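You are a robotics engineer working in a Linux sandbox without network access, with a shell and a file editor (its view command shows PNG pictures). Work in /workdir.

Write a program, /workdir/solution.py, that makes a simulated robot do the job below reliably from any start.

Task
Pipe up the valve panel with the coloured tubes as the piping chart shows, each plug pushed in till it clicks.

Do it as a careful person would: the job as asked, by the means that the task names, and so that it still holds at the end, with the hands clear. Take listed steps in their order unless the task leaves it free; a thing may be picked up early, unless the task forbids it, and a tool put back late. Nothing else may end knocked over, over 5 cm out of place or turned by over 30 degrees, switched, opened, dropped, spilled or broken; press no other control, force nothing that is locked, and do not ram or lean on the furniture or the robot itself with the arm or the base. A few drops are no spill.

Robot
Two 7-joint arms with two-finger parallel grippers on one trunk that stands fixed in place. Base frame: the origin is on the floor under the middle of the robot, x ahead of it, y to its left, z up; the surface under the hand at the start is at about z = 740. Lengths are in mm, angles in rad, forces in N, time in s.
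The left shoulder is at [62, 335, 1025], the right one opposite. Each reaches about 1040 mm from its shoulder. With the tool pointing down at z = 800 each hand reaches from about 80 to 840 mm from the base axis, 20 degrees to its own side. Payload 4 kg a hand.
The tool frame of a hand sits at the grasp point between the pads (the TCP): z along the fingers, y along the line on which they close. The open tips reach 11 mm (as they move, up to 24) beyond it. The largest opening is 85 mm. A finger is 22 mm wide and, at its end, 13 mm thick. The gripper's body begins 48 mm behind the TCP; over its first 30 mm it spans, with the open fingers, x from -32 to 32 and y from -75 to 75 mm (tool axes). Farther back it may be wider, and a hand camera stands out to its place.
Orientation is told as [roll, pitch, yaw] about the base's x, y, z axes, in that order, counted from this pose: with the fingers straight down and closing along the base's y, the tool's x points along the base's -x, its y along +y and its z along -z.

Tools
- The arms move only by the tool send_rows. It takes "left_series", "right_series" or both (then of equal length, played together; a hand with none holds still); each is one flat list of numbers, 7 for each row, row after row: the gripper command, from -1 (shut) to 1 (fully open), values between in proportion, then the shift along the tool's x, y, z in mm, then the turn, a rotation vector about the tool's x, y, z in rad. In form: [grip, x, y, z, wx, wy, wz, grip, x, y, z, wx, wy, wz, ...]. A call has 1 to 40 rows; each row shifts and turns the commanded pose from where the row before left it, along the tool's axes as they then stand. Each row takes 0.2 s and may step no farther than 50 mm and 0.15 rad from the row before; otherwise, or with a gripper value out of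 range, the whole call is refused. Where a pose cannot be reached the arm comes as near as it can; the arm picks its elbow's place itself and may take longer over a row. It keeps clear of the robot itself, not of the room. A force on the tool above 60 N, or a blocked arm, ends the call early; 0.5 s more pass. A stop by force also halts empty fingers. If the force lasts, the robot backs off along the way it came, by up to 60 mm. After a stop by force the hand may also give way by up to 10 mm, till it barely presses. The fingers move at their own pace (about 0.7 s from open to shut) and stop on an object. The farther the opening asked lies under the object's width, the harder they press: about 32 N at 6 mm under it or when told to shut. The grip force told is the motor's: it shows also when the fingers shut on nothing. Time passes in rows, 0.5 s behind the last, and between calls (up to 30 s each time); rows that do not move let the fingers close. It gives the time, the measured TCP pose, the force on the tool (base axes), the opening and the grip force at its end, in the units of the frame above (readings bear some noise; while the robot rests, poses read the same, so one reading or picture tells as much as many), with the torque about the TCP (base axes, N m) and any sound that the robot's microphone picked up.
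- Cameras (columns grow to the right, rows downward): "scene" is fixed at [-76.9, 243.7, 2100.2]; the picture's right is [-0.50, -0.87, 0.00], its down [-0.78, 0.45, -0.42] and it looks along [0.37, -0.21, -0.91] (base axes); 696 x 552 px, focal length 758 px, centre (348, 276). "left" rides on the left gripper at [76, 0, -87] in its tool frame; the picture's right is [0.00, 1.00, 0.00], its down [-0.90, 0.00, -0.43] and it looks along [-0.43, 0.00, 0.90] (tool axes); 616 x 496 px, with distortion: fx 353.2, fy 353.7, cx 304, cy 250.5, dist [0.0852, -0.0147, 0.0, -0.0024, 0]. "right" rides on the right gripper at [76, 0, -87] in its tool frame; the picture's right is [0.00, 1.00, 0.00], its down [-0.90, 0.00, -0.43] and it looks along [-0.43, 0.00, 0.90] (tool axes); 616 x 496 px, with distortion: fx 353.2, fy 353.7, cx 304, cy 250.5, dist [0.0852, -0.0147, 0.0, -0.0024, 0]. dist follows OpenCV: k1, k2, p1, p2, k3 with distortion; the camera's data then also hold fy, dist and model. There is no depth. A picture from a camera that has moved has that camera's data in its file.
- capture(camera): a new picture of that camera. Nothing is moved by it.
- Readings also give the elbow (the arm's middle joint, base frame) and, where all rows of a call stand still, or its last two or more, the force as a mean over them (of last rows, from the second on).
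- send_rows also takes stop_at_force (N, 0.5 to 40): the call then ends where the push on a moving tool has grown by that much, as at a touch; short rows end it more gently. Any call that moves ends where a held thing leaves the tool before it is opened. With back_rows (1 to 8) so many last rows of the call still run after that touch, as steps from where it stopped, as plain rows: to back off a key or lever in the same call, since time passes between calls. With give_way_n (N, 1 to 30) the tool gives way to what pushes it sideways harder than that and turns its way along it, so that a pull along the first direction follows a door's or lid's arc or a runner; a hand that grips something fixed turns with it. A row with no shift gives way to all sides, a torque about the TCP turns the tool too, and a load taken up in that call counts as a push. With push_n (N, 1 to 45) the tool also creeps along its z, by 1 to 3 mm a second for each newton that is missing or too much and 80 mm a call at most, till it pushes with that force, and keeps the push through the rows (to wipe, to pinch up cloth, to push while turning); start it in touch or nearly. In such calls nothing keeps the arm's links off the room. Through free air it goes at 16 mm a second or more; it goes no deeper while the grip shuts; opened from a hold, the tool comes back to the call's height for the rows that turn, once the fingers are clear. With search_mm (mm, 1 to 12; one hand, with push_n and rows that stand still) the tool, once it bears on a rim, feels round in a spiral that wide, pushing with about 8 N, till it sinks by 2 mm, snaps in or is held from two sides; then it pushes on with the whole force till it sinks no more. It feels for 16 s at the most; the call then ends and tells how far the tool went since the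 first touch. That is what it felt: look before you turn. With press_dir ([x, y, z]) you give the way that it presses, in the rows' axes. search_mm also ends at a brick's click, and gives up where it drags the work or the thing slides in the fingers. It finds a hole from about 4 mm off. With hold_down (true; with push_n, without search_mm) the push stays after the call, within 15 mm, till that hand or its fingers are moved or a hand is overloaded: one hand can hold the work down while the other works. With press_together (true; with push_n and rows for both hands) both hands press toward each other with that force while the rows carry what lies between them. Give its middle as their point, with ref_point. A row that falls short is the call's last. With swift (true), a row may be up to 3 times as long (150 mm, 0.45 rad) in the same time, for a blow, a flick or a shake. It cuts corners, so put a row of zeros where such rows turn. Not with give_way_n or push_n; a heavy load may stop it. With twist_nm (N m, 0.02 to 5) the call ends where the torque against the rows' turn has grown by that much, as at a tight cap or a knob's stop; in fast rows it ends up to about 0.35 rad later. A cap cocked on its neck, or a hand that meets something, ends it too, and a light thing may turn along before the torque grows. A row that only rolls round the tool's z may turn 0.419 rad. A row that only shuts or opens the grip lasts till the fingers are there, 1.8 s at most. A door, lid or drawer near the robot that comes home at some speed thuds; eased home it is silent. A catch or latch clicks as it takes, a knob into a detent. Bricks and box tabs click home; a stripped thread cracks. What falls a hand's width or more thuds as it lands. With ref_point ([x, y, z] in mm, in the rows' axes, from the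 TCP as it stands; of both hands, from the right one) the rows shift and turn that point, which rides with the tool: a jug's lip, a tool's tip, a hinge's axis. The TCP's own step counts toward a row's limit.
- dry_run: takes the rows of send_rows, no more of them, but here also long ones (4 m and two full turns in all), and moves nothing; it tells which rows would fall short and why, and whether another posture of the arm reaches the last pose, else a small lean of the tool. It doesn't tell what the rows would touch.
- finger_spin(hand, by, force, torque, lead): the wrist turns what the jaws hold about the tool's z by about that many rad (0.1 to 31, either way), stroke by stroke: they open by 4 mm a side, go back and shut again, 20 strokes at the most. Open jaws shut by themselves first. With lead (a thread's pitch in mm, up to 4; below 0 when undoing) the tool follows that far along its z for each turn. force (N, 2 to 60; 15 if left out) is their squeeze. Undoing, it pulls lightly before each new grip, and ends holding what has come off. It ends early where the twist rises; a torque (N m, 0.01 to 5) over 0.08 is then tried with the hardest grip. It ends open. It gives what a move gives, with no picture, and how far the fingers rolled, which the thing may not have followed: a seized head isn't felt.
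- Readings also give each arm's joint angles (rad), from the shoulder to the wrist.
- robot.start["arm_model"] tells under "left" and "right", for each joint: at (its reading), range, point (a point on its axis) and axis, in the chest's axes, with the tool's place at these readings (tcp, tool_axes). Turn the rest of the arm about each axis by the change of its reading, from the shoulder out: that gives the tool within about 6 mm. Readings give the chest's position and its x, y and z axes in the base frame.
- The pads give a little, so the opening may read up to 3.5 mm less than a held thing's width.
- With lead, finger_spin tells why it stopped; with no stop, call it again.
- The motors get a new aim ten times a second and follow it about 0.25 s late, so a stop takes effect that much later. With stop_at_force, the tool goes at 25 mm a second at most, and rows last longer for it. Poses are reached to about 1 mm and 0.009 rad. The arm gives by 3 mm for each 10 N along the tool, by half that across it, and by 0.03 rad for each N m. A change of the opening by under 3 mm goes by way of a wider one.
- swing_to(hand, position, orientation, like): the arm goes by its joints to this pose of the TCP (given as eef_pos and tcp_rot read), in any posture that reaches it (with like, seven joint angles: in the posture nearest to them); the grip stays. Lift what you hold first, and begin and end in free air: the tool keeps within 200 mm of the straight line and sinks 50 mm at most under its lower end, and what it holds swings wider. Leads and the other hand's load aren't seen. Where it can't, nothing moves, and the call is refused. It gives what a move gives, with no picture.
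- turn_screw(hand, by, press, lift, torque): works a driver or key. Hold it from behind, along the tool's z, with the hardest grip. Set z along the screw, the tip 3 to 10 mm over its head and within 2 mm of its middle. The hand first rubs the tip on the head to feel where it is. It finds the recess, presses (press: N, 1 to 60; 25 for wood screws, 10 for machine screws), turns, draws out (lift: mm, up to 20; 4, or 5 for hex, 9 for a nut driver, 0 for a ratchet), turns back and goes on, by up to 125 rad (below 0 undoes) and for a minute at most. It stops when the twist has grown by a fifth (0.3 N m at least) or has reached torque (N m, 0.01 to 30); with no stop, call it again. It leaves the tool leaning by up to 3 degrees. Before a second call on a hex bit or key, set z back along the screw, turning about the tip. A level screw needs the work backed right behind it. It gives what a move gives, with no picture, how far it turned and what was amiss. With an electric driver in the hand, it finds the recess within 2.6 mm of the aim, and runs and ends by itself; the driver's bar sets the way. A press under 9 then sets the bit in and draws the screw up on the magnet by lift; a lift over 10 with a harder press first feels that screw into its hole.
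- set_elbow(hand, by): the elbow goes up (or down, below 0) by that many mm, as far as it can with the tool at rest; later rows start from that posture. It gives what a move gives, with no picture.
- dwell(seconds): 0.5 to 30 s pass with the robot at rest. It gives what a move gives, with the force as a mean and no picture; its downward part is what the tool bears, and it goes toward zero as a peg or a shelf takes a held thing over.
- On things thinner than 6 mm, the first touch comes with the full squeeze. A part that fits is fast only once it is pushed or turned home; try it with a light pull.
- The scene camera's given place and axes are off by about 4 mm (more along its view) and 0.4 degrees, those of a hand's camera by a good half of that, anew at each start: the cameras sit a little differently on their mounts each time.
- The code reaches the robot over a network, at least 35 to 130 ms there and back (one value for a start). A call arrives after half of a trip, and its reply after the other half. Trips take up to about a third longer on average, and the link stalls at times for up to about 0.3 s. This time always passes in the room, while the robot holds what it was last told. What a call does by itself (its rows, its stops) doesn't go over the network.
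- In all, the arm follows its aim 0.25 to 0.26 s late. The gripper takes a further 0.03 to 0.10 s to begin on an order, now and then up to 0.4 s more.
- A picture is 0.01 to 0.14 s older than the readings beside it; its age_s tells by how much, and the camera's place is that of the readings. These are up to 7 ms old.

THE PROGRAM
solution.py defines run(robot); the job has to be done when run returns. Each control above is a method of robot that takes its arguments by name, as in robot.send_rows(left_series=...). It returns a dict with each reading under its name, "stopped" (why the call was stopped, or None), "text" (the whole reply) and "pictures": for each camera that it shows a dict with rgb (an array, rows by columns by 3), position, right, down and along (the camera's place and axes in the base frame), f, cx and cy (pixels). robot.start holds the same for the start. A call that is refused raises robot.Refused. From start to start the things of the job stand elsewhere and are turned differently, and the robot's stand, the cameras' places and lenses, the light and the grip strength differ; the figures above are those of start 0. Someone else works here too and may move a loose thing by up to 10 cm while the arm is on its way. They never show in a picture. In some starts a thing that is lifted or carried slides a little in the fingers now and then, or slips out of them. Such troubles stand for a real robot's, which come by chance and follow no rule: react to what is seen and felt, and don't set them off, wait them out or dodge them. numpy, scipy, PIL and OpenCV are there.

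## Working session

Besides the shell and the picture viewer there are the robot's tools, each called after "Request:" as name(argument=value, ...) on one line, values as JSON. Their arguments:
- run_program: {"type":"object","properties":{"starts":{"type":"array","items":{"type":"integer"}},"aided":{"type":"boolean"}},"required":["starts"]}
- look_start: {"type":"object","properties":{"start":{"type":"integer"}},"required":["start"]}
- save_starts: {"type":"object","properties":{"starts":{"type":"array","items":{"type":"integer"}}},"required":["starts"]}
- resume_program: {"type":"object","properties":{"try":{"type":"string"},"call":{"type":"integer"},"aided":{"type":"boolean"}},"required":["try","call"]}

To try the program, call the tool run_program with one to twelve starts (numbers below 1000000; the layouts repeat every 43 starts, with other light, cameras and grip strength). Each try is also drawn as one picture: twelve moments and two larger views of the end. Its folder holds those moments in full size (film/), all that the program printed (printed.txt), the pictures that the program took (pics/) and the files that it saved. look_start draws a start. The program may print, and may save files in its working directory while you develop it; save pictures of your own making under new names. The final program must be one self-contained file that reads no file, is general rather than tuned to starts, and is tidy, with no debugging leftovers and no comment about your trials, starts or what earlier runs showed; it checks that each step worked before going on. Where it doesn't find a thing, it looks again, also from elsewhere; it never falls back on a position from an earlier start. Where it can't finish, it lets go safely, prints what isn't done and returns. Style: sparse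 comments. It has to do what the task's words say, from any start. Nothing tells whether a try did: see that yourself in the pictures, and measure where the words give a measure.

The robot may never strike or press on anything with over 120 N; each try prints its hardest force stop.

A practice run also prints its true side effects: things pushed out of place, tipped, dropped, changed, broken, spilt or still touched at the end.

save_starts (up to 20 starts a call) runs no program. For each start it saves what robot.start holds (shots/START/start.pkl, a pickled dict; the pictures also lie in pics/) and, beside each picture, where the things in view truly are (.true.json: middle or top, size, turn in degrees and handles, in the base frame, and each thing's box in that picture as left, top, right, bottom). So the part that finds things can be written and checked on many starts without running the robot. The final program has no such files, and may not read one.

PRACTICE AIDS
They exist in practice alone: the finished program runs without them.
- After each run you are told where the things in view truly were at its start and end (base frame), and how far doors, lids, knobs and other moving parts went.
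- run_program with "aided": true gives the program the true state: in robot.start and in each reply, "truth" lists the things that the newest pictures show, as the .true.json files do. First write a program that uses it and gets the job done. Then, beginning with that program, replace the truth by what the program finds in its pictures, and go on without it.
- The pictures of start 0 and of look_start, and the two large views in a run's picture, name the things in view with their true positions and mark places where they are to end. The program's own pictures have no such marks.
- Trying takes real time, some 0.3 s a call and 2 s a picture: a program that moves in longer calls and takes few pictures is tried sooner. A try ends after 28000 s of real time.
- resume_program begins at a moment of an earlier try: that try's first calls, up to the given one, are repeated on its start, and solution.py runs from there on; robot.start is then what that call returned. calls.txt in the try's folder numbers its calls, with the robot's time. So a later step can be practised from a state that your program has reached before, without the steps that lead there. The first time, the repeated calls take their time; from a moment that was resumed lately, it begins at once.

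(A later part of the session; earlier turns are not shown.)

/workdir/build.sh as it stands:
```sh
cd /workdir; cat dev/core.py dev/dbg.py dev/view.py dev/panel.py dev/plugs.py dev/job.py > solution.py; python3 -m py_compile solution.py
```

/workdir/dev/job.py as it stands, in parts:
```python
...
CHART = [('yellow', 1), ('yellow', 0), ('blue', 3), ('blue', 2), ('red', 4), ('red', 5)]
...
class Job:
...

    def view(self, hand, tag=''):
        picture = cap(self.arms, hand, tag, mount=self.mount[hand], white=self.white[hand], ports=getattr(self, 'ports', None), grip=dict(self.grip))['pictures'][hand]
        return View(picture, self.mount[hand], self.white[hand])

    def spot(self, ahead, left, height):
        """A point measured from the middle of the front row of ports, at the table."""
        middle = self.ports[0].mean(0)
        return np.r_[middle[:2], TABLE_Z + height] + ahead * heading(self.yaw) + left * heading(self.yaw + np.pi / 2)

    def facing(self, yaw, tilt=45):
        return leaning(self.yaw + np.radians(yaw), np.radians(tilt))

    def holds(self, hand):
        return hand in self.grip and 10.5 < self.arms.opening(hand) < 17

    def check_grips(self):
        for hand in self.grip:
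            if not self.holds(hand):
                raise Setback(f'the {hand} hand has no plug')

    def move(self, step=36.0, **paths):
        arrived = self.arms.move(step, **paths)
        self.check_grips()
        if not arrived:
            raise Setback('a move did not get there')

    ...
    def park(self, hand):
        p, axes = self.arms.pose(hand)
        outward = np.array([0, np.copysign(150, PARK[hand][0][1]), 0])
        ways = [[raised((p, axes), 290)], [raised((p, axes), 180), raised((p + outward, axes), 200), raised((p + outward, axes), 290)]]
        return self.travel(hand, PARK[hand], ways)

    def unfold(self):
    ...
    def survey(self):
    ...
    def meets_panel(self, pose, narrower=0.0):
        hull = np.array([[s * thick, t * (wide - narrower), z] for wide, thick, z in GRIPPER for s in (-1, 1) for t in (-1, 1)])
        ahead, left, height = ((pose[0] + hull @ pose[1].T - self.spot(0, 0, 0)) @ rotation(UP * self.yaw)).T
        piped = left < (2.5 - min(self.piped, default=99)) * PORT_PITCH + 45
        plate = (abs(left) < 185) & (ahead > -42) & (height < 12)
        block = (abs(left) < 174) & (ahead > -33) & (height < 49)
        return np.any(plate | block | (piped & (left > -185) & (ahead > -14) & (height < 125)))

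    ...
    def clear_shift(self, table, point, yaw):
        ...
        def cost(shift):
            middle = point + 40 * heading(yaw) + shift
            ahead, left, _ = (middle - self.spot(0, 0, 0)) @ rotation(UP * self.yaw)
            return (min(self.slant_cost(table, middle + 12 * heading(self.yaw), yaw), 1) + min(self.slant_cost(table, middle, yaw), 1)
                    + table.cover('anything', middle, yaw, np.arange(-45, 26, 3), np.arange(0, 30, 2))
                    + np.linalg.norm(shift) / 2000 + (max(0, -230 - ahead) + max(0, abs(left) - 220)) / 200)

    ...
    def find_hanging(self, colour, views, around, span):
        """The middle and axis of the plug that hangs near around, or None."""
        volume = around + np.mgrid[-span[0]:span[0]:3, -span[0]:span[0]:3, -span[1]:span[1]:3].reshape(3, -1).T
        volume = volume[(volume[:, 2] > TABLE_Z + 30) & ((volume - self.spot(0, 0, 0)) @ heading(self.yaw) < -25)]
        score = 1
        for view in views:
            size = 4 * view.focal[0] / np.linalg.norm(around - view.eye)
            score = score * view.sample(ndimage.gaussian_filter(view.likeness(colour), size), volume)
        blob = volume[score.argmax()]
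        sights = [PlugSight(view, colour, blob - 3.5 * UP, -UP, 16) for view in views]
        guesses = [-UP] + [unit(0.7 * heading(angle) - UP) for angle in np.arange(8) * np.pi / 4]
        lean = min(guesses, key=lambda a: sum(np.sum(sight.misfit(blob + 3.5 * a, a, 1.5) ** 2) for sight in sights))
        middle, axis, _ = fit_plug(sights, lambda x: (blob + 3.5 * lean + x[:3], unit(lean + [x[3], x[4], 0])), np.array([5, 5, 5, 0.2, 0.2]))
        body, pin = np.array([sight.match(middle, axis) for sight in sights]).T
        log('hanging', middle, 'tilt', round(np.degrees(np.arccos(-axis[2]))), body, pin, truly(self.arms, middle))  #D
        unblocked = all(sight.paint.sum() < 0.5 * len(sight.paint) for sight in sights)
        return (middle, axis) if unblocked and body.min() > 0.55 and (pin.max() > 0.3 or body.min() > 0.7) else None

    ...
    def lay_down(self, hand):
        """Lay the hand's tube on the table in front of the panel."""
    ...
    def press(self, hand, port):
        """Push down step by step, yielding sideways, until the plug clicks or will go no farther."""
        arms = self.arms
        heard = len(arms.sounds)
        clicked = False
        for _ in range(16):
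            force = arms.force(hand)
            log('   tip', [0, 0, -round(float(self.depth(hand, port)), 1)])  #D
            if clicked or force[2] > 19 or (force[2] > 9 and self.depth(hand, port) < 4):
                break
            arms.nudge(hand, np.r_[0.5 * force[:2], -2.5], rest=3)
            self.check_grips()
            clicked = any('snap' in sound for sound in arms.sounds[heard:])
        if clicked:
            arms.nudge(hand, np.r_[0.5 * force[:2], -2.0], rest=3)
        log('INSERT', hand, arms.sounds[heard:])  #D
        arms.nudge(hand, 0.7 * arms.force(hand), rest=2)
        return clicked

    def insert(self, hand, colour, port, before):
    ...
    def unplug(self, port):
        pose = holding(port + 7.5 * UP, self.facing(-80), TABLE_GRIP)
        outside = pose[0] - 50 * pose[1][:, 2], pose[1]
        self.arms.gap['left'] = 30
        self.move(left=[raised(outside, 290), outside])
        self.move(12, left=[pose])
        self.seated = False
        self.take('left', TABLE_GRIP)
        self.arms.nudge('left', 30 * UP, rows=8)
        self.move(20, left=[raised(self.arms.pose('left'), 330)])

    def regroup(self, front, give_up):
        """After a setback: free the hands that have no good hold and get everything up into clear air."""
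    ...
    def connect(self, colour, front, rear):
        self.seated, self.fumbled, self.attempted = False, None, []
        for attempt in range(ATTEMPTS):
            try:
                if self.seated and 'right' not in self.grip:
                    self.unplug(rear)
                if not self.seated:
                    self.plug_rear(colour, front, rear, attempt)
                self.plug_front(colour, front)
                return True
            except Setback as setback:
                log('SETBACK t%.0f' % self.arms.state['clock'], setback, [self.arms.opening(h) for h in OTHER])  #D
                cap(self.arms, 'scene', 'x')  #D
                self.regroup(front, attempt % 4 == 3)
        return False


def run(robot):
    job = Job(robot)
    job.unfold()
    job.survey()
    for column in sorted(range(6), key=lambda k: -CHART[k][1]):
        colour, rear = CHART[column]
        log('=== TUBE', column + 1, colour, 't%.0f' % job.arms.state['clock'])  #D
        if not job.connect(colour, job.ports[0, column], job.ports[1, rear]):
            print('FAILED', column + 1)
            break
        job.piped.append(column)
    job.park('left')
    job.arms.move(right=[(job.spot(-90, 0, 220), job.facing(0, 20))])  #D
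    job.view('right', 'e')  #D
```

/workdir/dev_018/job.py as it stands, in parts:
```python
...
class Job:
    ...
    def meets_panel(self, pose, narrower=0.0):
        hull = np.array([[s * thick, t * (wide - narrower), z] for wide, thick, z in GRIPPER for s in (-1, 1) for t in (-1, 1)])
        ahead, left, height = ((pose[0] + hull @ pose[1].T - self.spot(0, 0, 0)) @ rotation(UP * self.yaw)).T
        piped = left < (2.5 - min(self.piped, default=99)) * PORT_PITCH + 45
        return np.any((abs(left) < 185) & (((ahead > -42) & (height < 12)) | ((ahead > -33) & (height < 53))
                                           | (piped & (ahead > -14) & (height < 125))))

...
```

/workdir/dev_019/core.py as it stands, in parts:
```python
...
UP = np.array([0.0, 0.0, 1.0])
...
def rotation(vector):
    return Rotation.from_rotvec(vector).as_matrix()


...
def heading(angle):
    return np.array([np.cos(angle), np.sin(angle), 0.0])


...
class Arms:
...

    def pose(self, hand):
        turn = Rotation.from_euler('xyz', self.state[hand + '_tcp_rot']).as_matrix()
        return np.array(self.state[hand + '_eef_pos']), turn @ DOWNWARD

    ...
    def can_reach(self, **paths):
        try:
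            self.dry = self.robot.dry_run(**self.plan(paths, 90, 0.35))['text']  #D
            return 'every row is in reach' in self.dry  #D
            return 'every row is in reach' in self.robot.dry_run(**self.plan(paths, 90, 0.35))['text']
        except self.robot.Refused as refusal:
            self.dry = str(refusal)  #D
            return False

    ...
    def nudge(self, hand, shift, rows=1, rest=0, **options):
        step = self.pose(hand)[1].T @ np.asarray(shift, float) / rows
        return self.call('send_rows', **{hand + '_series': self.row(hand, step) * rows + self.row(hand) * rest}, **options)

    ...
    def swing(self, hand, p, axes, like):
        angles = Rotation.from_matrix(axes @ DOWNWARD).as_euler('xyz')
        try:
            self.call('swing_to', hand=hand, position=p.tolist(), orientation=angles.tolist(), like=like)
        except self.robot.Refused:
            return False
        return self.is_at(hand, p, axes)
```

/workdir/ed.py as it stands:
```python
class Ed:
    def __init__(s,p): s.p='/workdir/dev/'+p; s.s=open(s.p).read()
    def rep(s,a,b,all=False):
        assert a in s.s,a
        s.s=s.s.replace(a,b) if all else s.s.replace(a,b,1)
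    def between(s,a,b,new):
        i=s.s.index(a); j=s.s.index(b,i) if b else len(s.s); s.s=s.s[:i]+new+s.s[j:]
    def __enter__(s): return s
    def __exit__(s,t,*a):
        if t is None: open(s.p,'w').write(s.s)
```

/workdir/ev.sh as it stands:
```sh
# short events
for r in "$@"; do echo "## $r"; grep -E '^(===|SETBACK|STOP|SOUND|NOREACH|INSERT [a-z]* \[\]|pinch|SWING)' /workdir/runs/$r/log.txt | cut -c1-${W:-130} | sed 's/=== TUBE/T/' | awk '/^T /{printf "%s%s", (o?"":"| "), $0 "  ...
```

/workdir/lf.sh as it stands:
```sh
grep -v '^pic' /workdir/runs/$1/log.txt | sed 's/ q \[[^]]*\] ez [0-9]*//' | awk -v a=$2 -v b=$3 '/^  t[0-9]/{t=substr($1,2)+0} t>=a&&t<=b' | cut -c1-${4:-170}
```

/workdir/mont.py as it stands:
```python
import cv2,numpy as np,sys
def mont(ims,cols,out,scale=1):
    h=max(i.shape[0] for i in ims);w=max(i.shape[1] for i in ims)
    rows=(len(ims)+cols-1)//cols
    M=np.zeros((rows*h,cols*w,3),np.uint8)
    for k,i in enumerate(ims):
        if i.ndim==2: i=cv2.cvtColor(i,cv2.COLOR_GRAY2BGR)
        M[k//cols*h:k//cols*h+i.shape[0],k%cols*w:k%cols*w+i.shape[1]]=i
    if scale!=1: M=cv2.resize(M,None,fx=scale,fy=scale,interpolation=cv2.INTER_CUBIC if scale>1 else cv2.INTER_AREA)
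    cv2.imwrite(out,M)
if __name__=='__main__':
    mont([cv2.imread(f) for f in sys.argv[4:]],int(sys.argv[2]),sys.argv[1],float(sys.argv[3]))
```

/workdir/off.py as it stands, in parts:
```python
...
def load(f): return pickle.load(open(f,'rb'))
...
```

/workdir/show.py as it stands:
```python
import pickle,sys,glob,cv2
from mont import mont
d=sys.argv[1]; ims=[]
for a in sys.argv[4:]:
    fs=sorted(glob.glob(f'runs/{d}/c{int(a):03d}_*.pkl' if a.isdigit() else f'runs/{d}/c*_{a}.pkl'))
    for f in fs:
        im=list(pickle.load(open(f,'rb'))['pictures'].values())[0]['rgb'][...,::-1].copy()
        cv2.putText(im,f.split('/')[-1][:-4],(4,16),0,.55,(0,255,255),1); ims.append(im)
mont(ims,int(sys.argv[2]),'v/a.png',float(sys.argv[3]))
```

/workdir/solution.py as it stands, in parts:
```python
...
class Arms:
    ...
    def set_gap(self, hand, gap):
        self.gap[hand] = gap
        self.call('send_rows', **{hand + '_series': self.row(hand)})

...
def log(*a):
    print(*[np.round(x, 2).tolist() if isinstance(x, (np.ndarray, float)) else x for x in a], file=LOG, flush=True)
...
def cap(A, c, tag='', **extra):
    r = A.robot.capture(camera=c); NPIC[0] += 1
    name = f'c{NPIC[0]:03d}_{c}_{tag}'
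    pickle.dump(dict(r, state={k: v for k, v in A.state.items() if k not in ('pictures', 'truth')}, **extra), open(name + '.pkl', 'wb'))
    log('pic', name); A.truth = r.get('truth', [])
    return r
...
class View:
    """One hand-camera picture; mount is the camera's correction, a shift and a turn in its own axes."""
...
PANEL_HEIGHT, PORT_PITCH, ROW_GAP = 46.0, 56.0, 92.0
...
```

```bash
cd /workdir && python3 show.py 020_start14 3 0.75 x e; sh lf.sh 020_start14 280 300 150 | grep -v hanging;  sh lf.sh 020_start14 412 432 150
```

```text
  t280.2 l [487.2, 178.1, 1062.6] [-84, 33] F [-0.18, 0.04, 0.04] o 14.9
  t282.6 r [429.4, 119.8, 877.2] [-4, 45] F [0.0, -0.4, -0.4] o 43.8
  t283.6 l [487.2, 178.1, 1062.6] [-84, 33] F [0.0, -0.18, -0.1] o 14.9
  t286.5 r [478.4, 113.8, 859.6] [-4, 45] F [-0.4, 0.2, -0.7] o 43.8
  t287.9 r [478.5, 113.9, 860.8] [-4, 45] F [0.22, -0.14, 0.08] o 13.3
STOP t290 stopped in row 10 (right hand): the held thing left the tool; the commanded pose is now the measured one
  t290.5 l [579.8, 127.5, 993.6] [-84, 44] F [0.6, 0.2, -0.3] o 14.9 stopped in row 10 (right hand): the held thing left the tool; the commanded pose 
  t290.5 r [455.6, 118.7, 983.1] [-19, 45] F [0.4, 0.0, -0.2] o 0.0 stopped in row 10 (right hand): the held thing left the tool; the commanded pose i
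SETBACK t290 the right hand has no plug [14.9, 0.0]
  t291.8 r [455.1, 118.4, 983.1] [-19, 45] F [0.0, -0.05, -0.16] o 24.0
  t293.8 r [424.4, 128.4, 1015.6] [-19, 45] F [0.1, -0.6, -0.2] o 24.0
  t298.5 r [500.8, -419.7, 1081.6] [-20, 25] F [-0.8, -0.1, 0.7] o 24.0
  t412.2 l [443.4, 161.5, 779.2] [-89, -45] F [-0.3, -0.1, -0.1] o 24.4
  t414.2 l [442.5, 159.9, 764.3] [-89, -45] F [-0.9, 0.2, 0.5] o 24.4 stopped in row 6 (left hand): the force on the tool changed by as much as was as
touch -0.51
  t414.9 l [442.6, 159.9, 764.4] [-89, -45] F [0.2, 1.0, 0.5] o 24.4
  t416.1 l [442.7, 159.8, 764.6] [-89, -45] F [0.17, -0.19, 0.25] o 15.0
STOP t419 stopped in row 10 (left hand): the held thing left the tool; the commanded pose is now the measured one
  t418.6 l [444.3, 151.3, 847.7] [-90, -45] F [-0.1, -1.0, 1.2] o 0.2 stopped in row 10 (left hand): the held thing left the tool; the commanded pose 
SETBACK t419 the left hand has no plug [0.2, 23.6]
  t419.7 l [443.5, 152.8, 844.9] [-90, -45] F [-0.23, 0.1, -0.3] o 24.2
  t421.7 l [442.7, 119.5, 876.8] [-90, -45] F [0.3, 0.2, -0.1] o 24.2
  t422.5 r [500.7, -419.0, 1080.3] [-20, 25] F [0.01, -0.05, -0.09] o 23.6
  t424.6 r [482.8, -412.1, 1121.4] [-20, 25] F [0.5, 0.1, -0.2] o 23.6
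  t429.5 l [480.9, 329.6, 1081.3] [-80, 45] F [-0.2, 0.8, -0.2] o 24.2
  t431.4 r [499.6, -420.8, 1078.7] [-20, 25] F [-0.6, 1.0, 0.2] o 23.6
```

View /workdir/v/a.png

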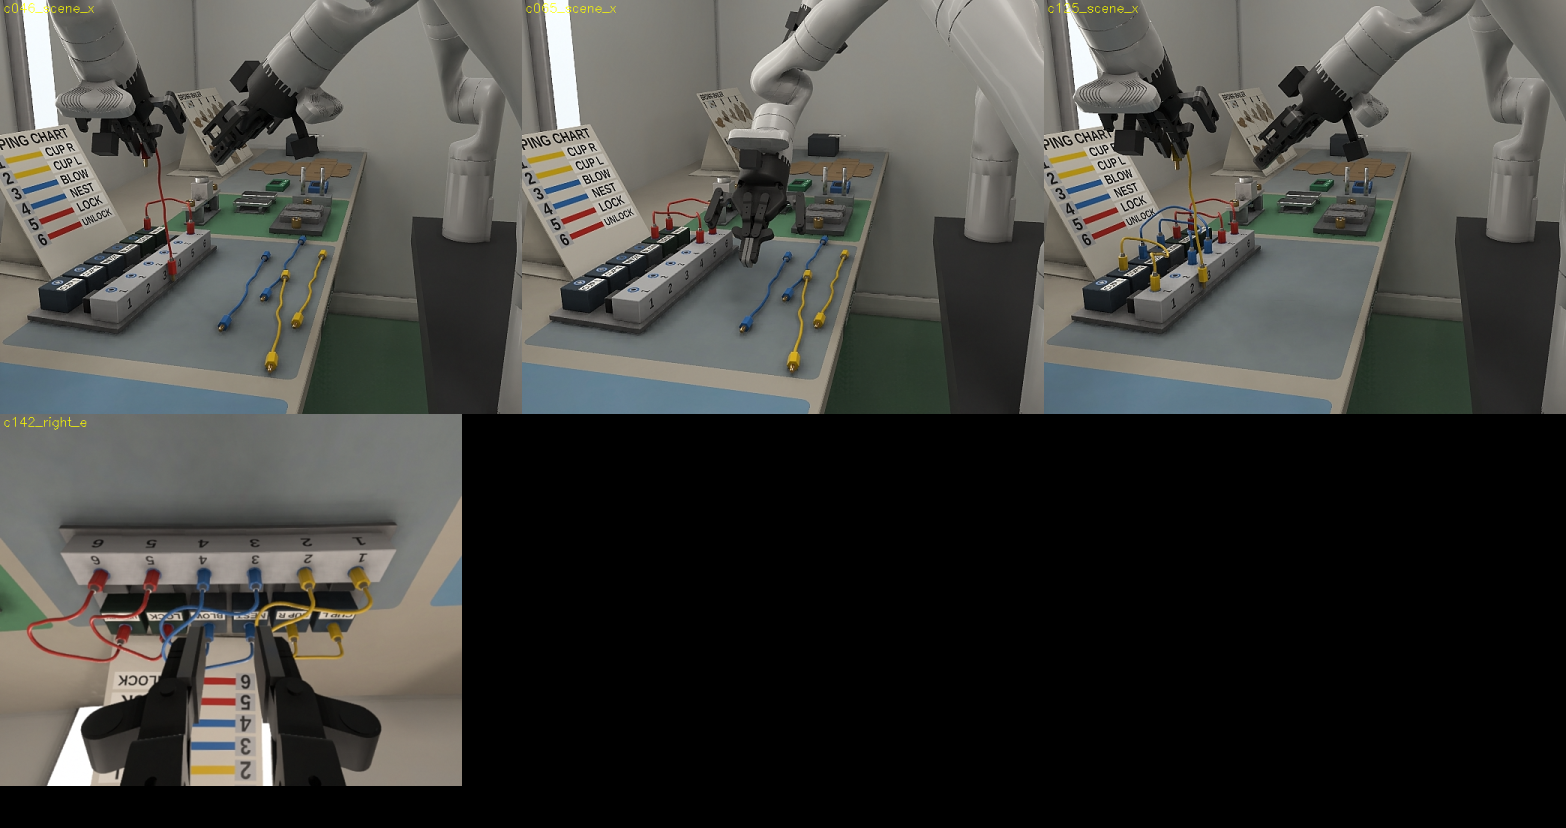

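```bash
cd /workdir && grep -h -o 'heard: [a-z ,]*' runs/0{16,17,18,19,20}*/log.txt | sort | uniq -c; cat > /tmp/e.py <<'EOF'
import sys; sys.path.insert(0,'/workdir')
from ed import Ed
with Ed('core.py') as e:
    e.rep('''    def pose(self, hand):''','''    def heard(self, sound):
        """How often this sound has been heard so far."""
        return sum(line.count(sound) for line in self.sounds)

    def pose(self, hand):''')
    e.rep('''        except self.robot.Refused as refusal:
            self.dry = str(refusal)  #D
''','''        except self.robot.Refused:
            self.dry = 'refused'  #D
''')
with Ed('job.py') as e:
    e.between("    def view(self","    def spot",'''    def view(self, hand, tag=''):
        return View(cap(self.arms, hand, tag, mount=self.mount[hand], white=self.white[hand], ports=getattr(self, 'ports', None), grip=dict(self.grip))['pictures'][hand], self.mount[hand], self.white[hand])  #D
        return View(self.robot.capture(camera=hand)['pictures'][hand], self.mount[hand], self.white[hand])

''')
    e.rep("        heard = len(arms.sounds)\n","        snaps = arms.heard('snap')\n")
    e.rep("clicked = any('snap' in sound for sound in arms.sounds[heard:])","clicked = arms.heard('snap') > snaps")
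    e.rep("log('INSERT', hand, arms.sounds[heard:])","log('INSERT', hand, ['snap'] if clicked else [])")
    e.rep('''        self.arms.nudge('left', 30 * UP, rows=8)
''','''        pops = self.arms.heard('pop')
        self.arms.nudge('left', 30 * UP, rows=8)
        self.seated = not self.holds('left') and self.arms.heard('pop') == pops
        self.check_grips()
''')
    e.rep('''    def facing(self''','''    def located(self, points):
        """The inverse of spot: ahead, left and height of the points."""
        return ((points - self.spot(0, 0, 0)) @ rotation(UP * self.yaw)).T

    def facing(self''')
    e.rep("((pose[0] + hull @ pose[1].T - self.spot(0, 0, 0)) @ rotation(UP * self.yaw)).T","self.located(pose[0] + hull @ pose[1].T)")
    e.rep("(middle - self.spot(0, 0, 0)) @ rotation(UP * self.yaw)","self.located(middle)")
    e.rep("((volume - self.spot(0, 0, 0)) @ heading(self.yaw) < -25)","(self.located(volume)[0] < -25)")
    e.rep('''        piped = left < (2.5 - min(self.piped, default=99)) * PORT_PITCH + 45
''','''        piped = left < (2.5 - min(self.piped, default=99)) * PORT_PITCH + 45
''')
    e.rep("(piped & (left > -185) & (ahead > -14) & (height < 125))","(piped & (left > -260) & (ahead > -14) & (height < 125))")
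    e.rep("            except Setback as setback:\n","            except (Setback, self.robot.Refused) as setback:\n")
    e.rep('''                self.regroup(front, attempt % 4 == 3)
''','''                print(f'{colour} tube, attempt {attempt + 1}: {setback}')
                self.regroup(front, attempt % 4 == 3)
''')
    e.between("def run(robot)",None,'''def run(robot):
    job = Job(robot)
    try:
        job.unfold()
        job.survey()
        for column in sorted(range(6), key=lambda k: -CHART[k][1]):
            colour, rear = CHART[column]
            log('=== TUBE', column + 1, colour, 't%.0f' % job.arms.state['clock'])  #D
            if job.connect(colour, job.ports[0, column], job.ports[1, rear]):
                job.piped.append(column)
        job.park('left')
        job.arms.move(right=[(job.spot(-90, 0, 220), job.facing(0, 20))])  #D
        job.view('right', 'e')  #D
    except (Setback, robot.Refused) as setback:
        print(f'stopped: {setback}')
        for hand in list(job.grip):
            job.lay_down(hand)
    missing = [str(column + 1) for column in range(6) if column not in job.piped]
    print(f'not done: the tubes of ports {", ".join(missing)}' if missing else 'all six tubes have clicked in at both ends')
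''')
EOF
python3 /tmp/e.py && sh build.sh
cat > final.py <<'EOF'
import re
src=''.join(open(f'/workdir/dev/{n}.py').read() for n in ('core','view','panel','plugs','job'))
src='\n'.join(l for l in src.split('\n') if not l.endswith('#D'))
src=src.replace("def view(self, hand, tag=''):","def view(self, hand):")
src=re.sub(r"(\.view\((?:\w+|'left'|'right')), '\w'\)",r"\1)",src)
open('/workdir/solution.py','w').write(src)
compile(src,'solution.py','exec')
assert not re.search(r"\b(log|cap|truly)\(",src)
EOF
python3 final.py && python3 -m pyflakes solution.py 2>&1 | head; sh build.sh
```

```text
      4 heard: pop
      2 heard: pop stops so far
    396 heard: snap
     21 heard: thud
python3.13: No module named pyflakes
```

```bash
cd /workdir && cat > /tmp/e.py <<'EOF'
import sys; sys.path.insert(0,'/workdir')
from ed import Ed
with Ed('job.py') as e:
    e.rep("(piped & (left > -260) & (ahead > -14) & (height < 125))","(piped & (ahead > -14) & (height < 125))")
EOF
python3 /tmp/e.py
cat > dev/inject.py <<'EOF'

import sys as _sys
# (tubes piped so far, caller, nth move of that caller): hands that lose their plug after that move
FAULTS = {(0, 'bring', 1): ['left'], (1, 'plug_front', 1): ['right'], (2, 'hand_over', 1): ['left'],
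          (3, 'bring', 3): ['left'], (4, 'plug_front', 2): ['right'], (5, 'hand_over', 2): ['left']}
_seen = {}
_move = Job.move
def _faulty(self, step=36.0, **paths):
    _move(self, step, **paths)
    key = len(self.piped), _sys._getframe(1).f_code.co_name
    _seen[key] = _seen.get(key, 0) + 1
    for hand in FAULTS.get(key + (_seen[key],), []):
        log('SOUND INJECT', hand, key)
        self.arms.set_gap(hand, 30); self.arms.set_gap(hand, 0)
    self.check_grips()
Job.move = _faulty
EOF
sh build.sh && cat dev/inject.py >> solution.py && python3 -m py_compile solution.py
```

```text
(no output)
```

Request:
run_program(starts=[15,16,17], aided=true)

```text
start 15: the program ran to its end; ended at 4493 s after 4074 calls; force stops 1, the hardest at 66 N; side effects: none; picture: runs/021_start15/film.png
truly, at the start (base frame, mm): yellow tube middle [274.0, 11.0, 743.0]; yellow plug middle [259.0, 154.0, 746.0], turned -102.0 degrees; yellow plug middle [288.0, -132.0, 746.0], turned -115.0 degrees; yellow tube middle [292.0, 132.0, 743.0]; yellow plug middle [294.0, 275.0, 746.0], turned -109.0 degrees; yellow plug middle [289.0, -12.0, 746.0], turned -122.0 degrees; blue tube middle [319.0, -65.0, 743.0]; blue plug middle [327.0, 78.0, 746.0], turned -132.0 degrees; blue plug middle [311.0, -209.0, 746.0], turned -70.0 degrees; blue tube middle [355.0, 78.0, 743.0]; blue plug middle [346.0, 221.0, 746.0], turned -126.0 degrees; blue plug middle [364.0, -65.0, 746.0], turned -63.0 degrees; red tube middle [378.0, -28.0, 743.0]; red plug middle [388.0, 115.0, 746.0], turned -106.0 degrees; red plug middle [367.0, -171.0, 746.0], turned -126.0 degrees; red tube middle [452.0, 120.0, 744.0]
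truly, at the end (base frame, mm): yellow tube middle [395.0, 63.0, 798.0]; yellow plug middle [392.0, 149.0, 792.0], turned -9.0 degrees; yellow plug middle [407.0, 18.0, 748.0], turned 40.0 degrees; yellow tube middle [430.0, -33.0, 758.0]; yellow plug middle [379.0, 61.0, 758.0], turned 82.0 degrees; yellow plug middle [425.0, -110.0, 747.0], turned 42.0 degrees; blue tube middle [381.0, 57.0, 759.0]; blue plug middle [346.0, 170.0, 751.0], turned -159.0 degrees; blue plug middle [382.0, 6.0, 746.0], turned -32.0 degrees; blue tube middle [346.0, -41.0, 755.0]; blue plug middle [387.0, 48.0, 747.0], turned -154.0 degrees; blue plug middle [372.0, -108.0, 747.0], turned 138.0 degrees; red tube middle [540.0, -102.0, 854.0]; red plug middle [600.0, -113.0, 793.0], turned -155.0 degrees; red plug middle [512.0, -143.0, 793.0], turned -88.0 degrees; red tube middle [398.0, -110.0, 745.0]
red tube, attempt 1: the left hand has no plug
red tube, attempt 1: the left hand has no plug
red tube, attempt 2: no plug hangs still under the hand
red tube, attempt 3: the plug sits askew in the hand
red tube, attempt 4: the plug does not click in
red tube, attempt 5: the plug does not click in
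red tube, attempt 6: the plug sits askew in the hand
red tube, attempt 7: the left hand has no plug
red tube, attempt 8: the plug sits askew in the hand
blue tube, attempt 1: the left hand has no plug
blue tube, attempt 2: the left hand has no plug
blue tube, attempt 3: the left hand has no plug
blue tube, attempt 4: a move did not get there
blue tube, attempt 5: the left hand has no plug
blue tube, attempt 6: the left hand has no plug
blue tube, attempt 7: the left hand has no plug
blue tube, attempt 8: the left hand has no plug
blue tube, attempt 1: the plug sits askew in the hand
blue tube, attempt 2: the left hand has no plug
blue tube, attempt 3: the plug sits askew in the hand
blue tube, attempt 4: the plug does not click in
blue tube, attempt 5: a move did not get there
blue tube, attempt 6: a move did not get there
blue tube, attempt 7: the plug does not click in
blue tube, attempt 8: the plug sits askew in the hand
yellow tube, attempt 1: the left hand has no plug
yellow tube, attempt 2: the plug sits askew in the hand
yellow tube, attempt 3: the plug sits askew in the hand
yellow tube, attempt 4: the plug sits askew in the hand
yellow tube, attempt 5: the left hand has no plug
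yellow tube, attempt 6: the left hand has no plug
yellow tube, attempt 7: the plug sits askew in the hand
yellow tube, attempt 8: a move did not get there
yellow tube, attempt 1: no plug hangs still under the hand
yellow tube, attempt 2: the plug does not click in
yellow tube, attempt 3: the plug sits askew in the hand
yellow tube, attempt 4: the plug sits askew in the hand
yellow tube, attempt 5: a move did not get there
yellow tube, attempt 6: a move did not get there
yellow tube, attempt 7: the fingers came down on something
yellow tube, attempt 8: the fingers came down on something
not done: the tubes of ports 1, 2, 3, 4, 5

start 16: the program ran to its end; ended at 1925 s after 1849 calls; force stops 0; side effects: none; picture: runs/021_start16/film.png
truly, at the start (base frame, mm): yellow tube middle [373.0, -84.0, 743.0]; yellow plug middle [365.0, 59.0, 746.0], turned -86.0 degrees; yellow plug middle [381.0, -228.0, 746.0], turned -134.0 degrees; yellow tube middle [382.0, -5.0, 743.0]; yellow plug middle [367.0, 138.0, 746.0], turned -43.0 degrees; yellow plug middle [398.0, -147.0, 746.0], turned -129.0 degrees; blue tube middle [535.0, -119.0, 743.0]; blue plug middle [543.0, 24.0, 746.0], turned -91.0 degrees; blue plug middle [526.0, -262.0, 746.0], turned -135.0 degrees; blue tube middle [435.0, 24.0, 743.0]; blue plug middle [412.0, 166.0, 746.0], turned -175.0 degrees; blue plug middle [458.0, -117.0, 746.0], turned -45.0 degrees; red tube middle [445.0, -90.0, 744.0]; red plug middle [458.0, 51.0, 747.0], turned -104.0 degrees; red plug middle [454.0, -234.0, 746.0], turned 149.0 degrees; red tube middle [524.0, -27.0, 745.0]
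truly, at the end (base frame, mm): yellow tube middle [675.0, 79.0, 798.0]; yellow plug middle [706.0, 117.0, 793.0], turned -20.0 degrees; yellow plug middle [614.0, 61.0, 793.0], turned 22.0 degrees; yellow tube middle [659.0, 57.0, 817.0]; yellow plug middle [706.0, 61.0, 793.0], turned -80.0 degrees; yellow plug middle [613.0, 117.0, 793.0], turned -96.0 degrees; blue tube middle [546.0, -118.0, 743.0]; blue plug middle [551.0, 25.0, 746.0], turned -140.0 degrees; blue plug middle [526.0, -260.0, 746.0], turned -73.0 degrees; blue tube middle [461.0, 12.0, 750.0]; blue plug middle [489.0, 78.0, 747.0], turned -141.0 degrees; blue plug middle [451.0, -74.0, 747.0], turned 60.0 degrees; red tube middle [646.0, -139.0, 844.0]; red plug middle [615.0, -107.0, 793.0], turned 33.0 degrees; red plug middle [707.0, -107.0, 793.0], turned 40.0 degrees; red tube middle [687.0, -154.0, 843.0]
red tube, attempt 1: the left hand has no plug
red tube, attempt 1: the right hand has no plug
red tube, attempt 2: the left hand has no plug
blue tube, attempt 1: the left hand has no plug
blue tube, attempt 2: no plug hangs still under the hand
blue tube, attempt 3: no plug hangs still under the hand
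blue tube, attempt 4: no plug hangs still under the hand
blue tube, attempt 5: no plug hangs still under the hand
blue tube, attempt 6: the plug sits askew in the hand
blue tube, attempt 7: a move did not get there
blue tube, attempt 8: the plug sits askew in the hand
blue tube, attempt 1: no plug hangs still under the hand
blue tube, attempt 2: no plug hangs still under the hand
blue tube, attempt 3: no plug hangs still under the hand
blue tube, attempt 4: no plug hangs still under the hand
blue tube, attempt 5: no plug hangs still under the hand
blue tube, attempt 6: no plug hangs still under the hand
blue tube, attempt 7: no plug hangs still under the hand
blue tube, attempt 8: no plug hangs still under the hand
yellow tube, attempt 1: the left hand has no plug
yellow tube, attempt 2: the left hand has no plug
yellow tube, attempt 1: the left hand has no plug
yellow tube, attempt 2: the left hand has no plug
yellow tube, attempt 3: the left hand has no plug
yellow tube, attempt 4: the left hand has no plug
yellow tube, attempt 5: the plug does not click in
not done: the tubes of ports 3, 4

start 17: the program ran to its end; ended at 1794 s after 1703 calls; force stops 0; side effects: none; picture: runs/021_start17/film.png
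truly, at the start (base frame, mm): yellow tube middle [299.0, -28.0, 743.0]; yellow plug middle [299.0, 116.0, 746.0], turned -108.0 degrees; yellow plug middle [299.0, -171.0, 746.0], turned -121.0 degrees; yellow tube middle [347.0, 120.0, 743.0]; yellow plug middle [342.0, 263.0, 746.0], turned -105.0 degrees; yellow plug middle [352.0, -23.0, 746.0], turned -119.0 degrees; blue tube middle [396.0, -23.0, 743.0]; blue plug middle [386.0, 121.0, 746.0], turned -55.0 degrees; blue plug middle [406.0, -166.0, 746.0], turned -63.0 degrees; blue tube middle [397.0, 82.0, 745.0]; blue plug middle [403.0, 224.0, 746.0], turned 28.0 degrees; blue plug middle [368.0, -57.0, 747.0], turned -112.0 degrees; red tube middle [453.0, 21.0, 743.0]; red plug middle [453.0, 165.0, 746.0], turned -101.0 degrees; red plug middle [453.0, -122.0, 746.0], turned -135.0 degrees; red tube middle [468.0, 105.0, 743.0]
truly, at the end (base frame, mm): yellow tube middle [430.0, -21.0, 751.0]; yellow plug middle [433.0, 31.0, 746.0], turned 100.0 degrees; yellow plug middle [463.0, -108.0, 747.0], turned 125.0 degrees; yellow tube middle [596.0, 126.0, 824.0]; yellow plug middle [646.0, 135.0, 793.0], turned -77.0 degrees; yellow plug middle [551.0, 185.0, 793.0], turned -86.0 degrees; blue tube middle [610.0, 22.0, 813.0]; blue plug middle [653.0, 23.0, 793.0], turned -15.0 degrees; blue plug middle [557.0, 73.0, 793.0], turned -152.0 degrees; blue tube middle [383.0, 121.0, 749.0]; blue plug middle [410.0, 175.0, 750.0], turned -149.0 degrees; blue plug middle [429.0, 88.0, 747.0], turned 179.0 degrees; red tube middle [620.0, -70.0, 833.0]; red plug middle [656.0, -33.0, 793.0], turned 105.0 degrees; red plug middle [564.0, -38.0, 793.0], turned 93.0 degrees; red tube middle [607.0, -97.0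, 867.0]
red tube, attempt 1: the right hand has no plug
red tube, attempt 2: a move did not get there
blue tube, attempt 1: the left hand has no plug
blue tube, attempt 1: the left hand has no plug
blue tube, attempt 2: the plug sits askew in the hand
blue tube, attempt 3: the plug sits askew in the hand
blue tube, attempt 4: the plug sits askew in the hand
blue tube, attempt 5: no plug hangs still under the hand
blue tube, attempt 6: no plug hangs still under the hand
blue tube, attempt 7: no plug hangs still under the hand
blue tube, attempt 8: no plug hangs still under the hand
yellow tube, attempt 1: the right hand has no plug
yellow tube, attempt 2: no plug hangs still under the hand
yellow tube, attempt 3: no plug hangs still under the hand
yellow tube, attempt 4: no plug hangs still under the hand
yellow tube, attempt 5: the plug sits askew in the hand
yellow tube, attempt 6: the plug sits askew in the hand
yellow tube, attempt 7: the plug does not click in
yellow tube, attempt 8: the left hand has no plug
not done: the tubes of ports 2, 4
```

```bash
cd /workdir; W=110 sh ev.sh 021_start15 | head -50; python3 - <<'EOF'
import glob
print([f.split('/')[-1][:4] for f in sorted(glob.glob('/workdir/runs/021_start15/c*_x.pkl'))][:12])
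EOF
```

```text
## 021_start15
| T 6 red t68 | 
SOUND INJECT left (0, 'bring')
SETBACK t123 the left hand has no plug [6.4, 13.0]
| T 5 red t233 | 
pinch [431.37, 18.3, 746.5] 3.2 shift [-33.46, 29.67, -0.0]
STOP t300 stopped in row 6 (left hand): the held thing left the tool; the commanded pose is now the measured o
SOUND t300 heard: thud
SWING t300 left [-0.553, 0.915, -1.356, 1.85, 0.29, 0.808, 1.126]
SETBACK t312 the left hand has no plug [0.0, 24.1]
SETBACK t386 no plug hangs still under the hand [13.0, 44.1]
SETBACK t431 the plug sits askew in the hand [12.5, 13.1]
NOREACH left [393.0, 118.0, 860.0] [-87.0, 54.0] left hand would fall short: row 4, 5, 6, 7 (row 4: joint 4 at
NOREACH left [399.0, 118.0, 864.0] [-86.0, 48.0] left hand would fall short: row 4, 5, 6 (row 4: joint 4 at it
INSERT left []
INSERT left []
INSERT left []
INSERT left []
INSERT left []
INSERT left []
SETBACK t719 the plug does not click in [13.2, 12.8]
NOREACH right [398.0, 94.0, 866.0] [-13.0, 106.0] right hand would fall short: row 6, 7, 8 (row 6: the arm wou
INSERT left []
INSERT left []
INSERT left []
INSERT left []
INSERT left []
INSERT left []
SETBACK t1011 the plug does not click in [13.2, 12.8]
INSERT left []
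INSERT left []
INSERT left []
INSERT left []
INSERT left []
INSERT left []
SETBACK t1228 the plug sits askew in the hand [13.1, 12.8]
SETBACK t1268 the left hand has no plug [0.0, 12.8]
SETBACK t1311 the plug sits askew in the hand [15.0, 12.8]
| T 3 blue t1342 | 
INSERT left []
SETBACK t1435 the left hand has no plug [0.0, 12.7]
NOREACH left [414.0, 83.0, 878.0] [-89.0, 1.0] left hand would fall short: row 4, 5, 6, 7 (row 4: the arm woul
NOREACH left [415.0, 91.0, 878.0] [-87.0, 18.0] left hand would fall short: row 5, 6 (row 5: the arm would mee
STOP t1476 stopped in row 9 (left hand): the held thing left the tool; the commanded pose is now the measured 
SETBACK t1476 the left hand has no plug [0.2, 12.7]
NOREACH left [421.0, 63.0, 879.0] [-76.0, -0.0] left hand would fall short: row 5, 6, 7 (row 5: the arm would 
SETBACK t1510 the left hand has no plug [0.0, 12.7]
STOP t1515 stopped in row 5 (right hand): the force on the tool passed its limit at 66 N (the readings are fro
SWING t1515 left [0.794, 0.297, 0.524, 1.976, -0.62, 0.85, -1.71]
SETBACK t1524 a move did not get there [43.2, 12.7]
['c019', 'c045', 'c062', 'c073', 'c124', 'c171', 'c212', 'c220', 'c231', 'c246', 'c254', 'c262']
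```

```bash
cd /workdir && cat > xs.py <<'EOF'
import pickle,glob,sys,cv2
from mont import mont
run,a,b=sys.argv[1],int(sys.argv[2]),int(sys.argv[3]); ims=[]
for f in sorted(glob.glob(f'runs/{run}/c*_x.pkl'))[a:b]:
    im=list(pickle.load(open(f,'rb'))['pictures'].values())[0]['rgb'][...,::-1].copy()
    cv2.putText(im,f.split('/')[-1][:-4],(4,16),0,.55,(0,255,255),1); ims.append(im)
mont(ims,int(sys.argv[4]),'v/a.png',float(sys.argv[5]))
EOF
python3 xs.py 021_start15 0 9 3 0.75
```

```text
(no output)
```

View /workdir/v/a.png

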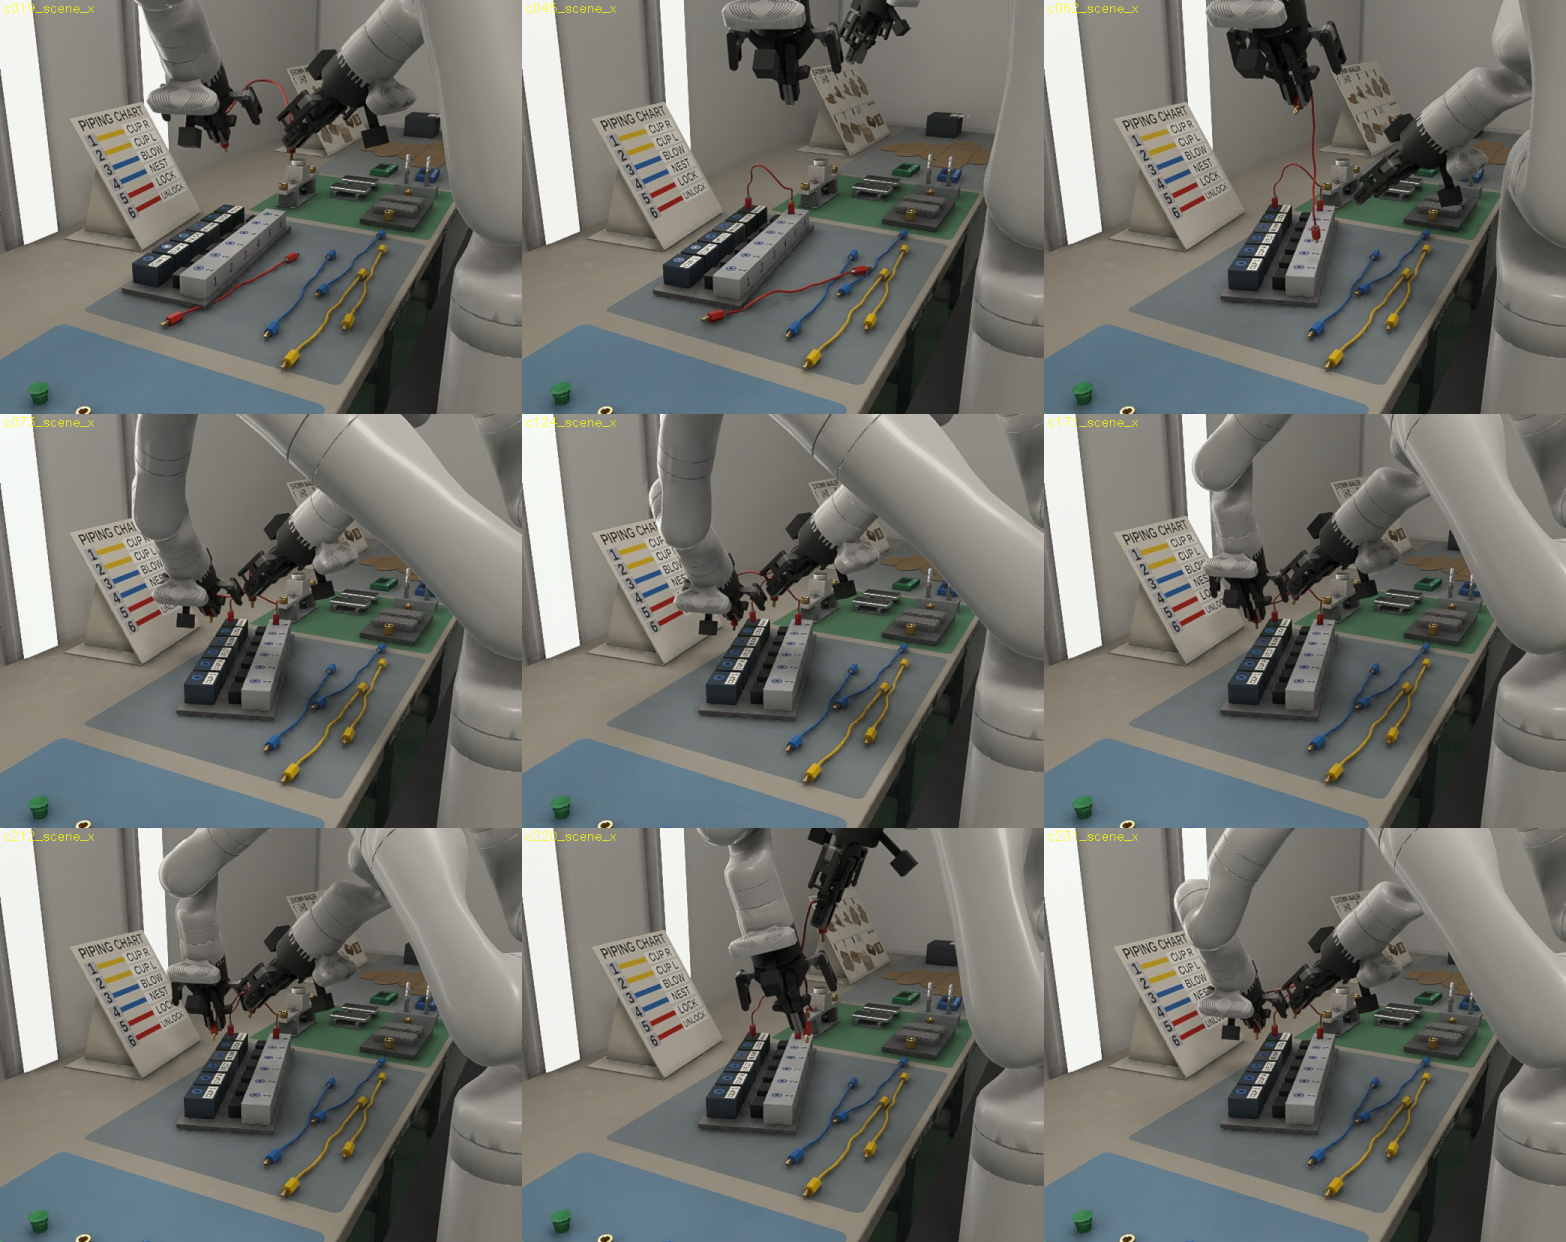

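```bash
cd /workdir && sh lf.sh 021_start15 312 372 140 | cut -c1-140; python3 show.py 021_start15 4 0.62 46 47 48 49 50 51 52 53
```

```text
  t312.7 l [394.8, 139.6, 1064.0] [-76, 33] F [-0.14, -0.21, 0.0] o 23.9
  t314.8 l [388.3, 164.0, 1101.4] [-76, 33] F [1.4, -0.3, -0.2] o 23.9
  t315.6 r [501.1, -420.9, 1078.2] [-20, 25] F [-0.07, -0.24, -0.04] o 24.1
  t317.7 r [483.0, -413.6, 1120.4] [-20, 25] F [-0.3, 0.3, 1.1] o 24.1
  t320.5 l [480.3, 329.8, 1080.1] [-80, 45] F [1.3, 0.3, -0.1] o 23.9
  t322.6 r [498.1, -420.3, 1079.0] [-20, 25] F [0.6, 0.0, -0.3] o 24.1
  t327.2 l [348.6, 14.6, 1090.7] [-176, 0] F [-0.3, 0.5, 1.0] o 23.9
  t328.3 l [348.8, 15.0, 1090.7] [-176, 0] F [-0.02, 0.16, 0.0] o 23.9
plugs [0.1, 0.6, 327, -6, 232] [inf, 0.0, 463, 244, 68]
  t331.5 l [339.3, 146.7, 1089.3] [-176, 0] F [-0.6, -0.6, -0.8] o 23.9
  t332.6 l [339.4, 146.5, 1089.4] [-176, 0] F [-0.03, 0.17, 0.2] o 23.9
  t335.9 l [357.5, -115.0, 1090.6] [-176, 0] F [-0.5, 0.0, 0.1] o 23.9
  t337.0 l [357.4, -114.7, 1091.0] [-176, 0] F [-0.13, -0.01, 0.25] o 23.9
plugs [0.12, 0.8, 328, -6, 232] [inf, 0.0, 463, 244, 68]
  t344.3 l [367.2, 45.4, 834.1] [-308, -45] F [-0.3, 1.0, 0.9] o 23.9
  t345.4 l [367.4, 45.7, 834.5] [-308, -45] F [-0.23, 0.06, 0.07] o 23.9
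close [327.4, -6.79, 746.5] -127.17 [0.94, 0.74] cost 0.13084833 TRUE [-38.4, -5.2, -0.5] tilt 90
  t347.8 l [339.0, 8.9, 777.4] [-307, -45] F [0.9, -0.9, 0.5] o 23.9
  t349.5 l [338.7, 8.1, 768.9] [-307, -45] F [0.9, -0.1, 1.4] o 23.9 stopped in row 6 (left hand): the force on the tool changed by as much 
touch 4.09
  t350.7 l [338.7, 8.2, 768.9] [-307, -45] F [0.3, 0.2, 2.2] o 23.9 stopped in row 3 (left hand): the force on the tool changed by as much a
touch 4.09
  t351.9 l [338.7, 8.3, 768.9] [-307, -45] F [0.3, 0.1, 0.8] o 23.9 stopped in row 3 (left hand): the force on the tool changed by as much a
touch 4.09
  t352.7 l [339.8, 9.8, 768.7] [-307, -45] F [-0.2, -0.5, 0.3] o 23.9
  t353.7 l [340.0, 9.8, 769.1] [-307, -45] F [0.16, 0.03, 0.79] o 13.8
  t358.0 l [366.3, 46.6, 936.6] [-307, -45] F [3.1, 6.1, -6.9] o 12.7
  t366.8 l [397.1, 141.1, 1067.2] [-102, 28] F [-0.6, 0.1, 0.4] o 13.0
  t368.4 l [406.0, 164.6, 1065.5] [-86, 34] F [-0.6, -0.2, 0.6] o 13.0
```

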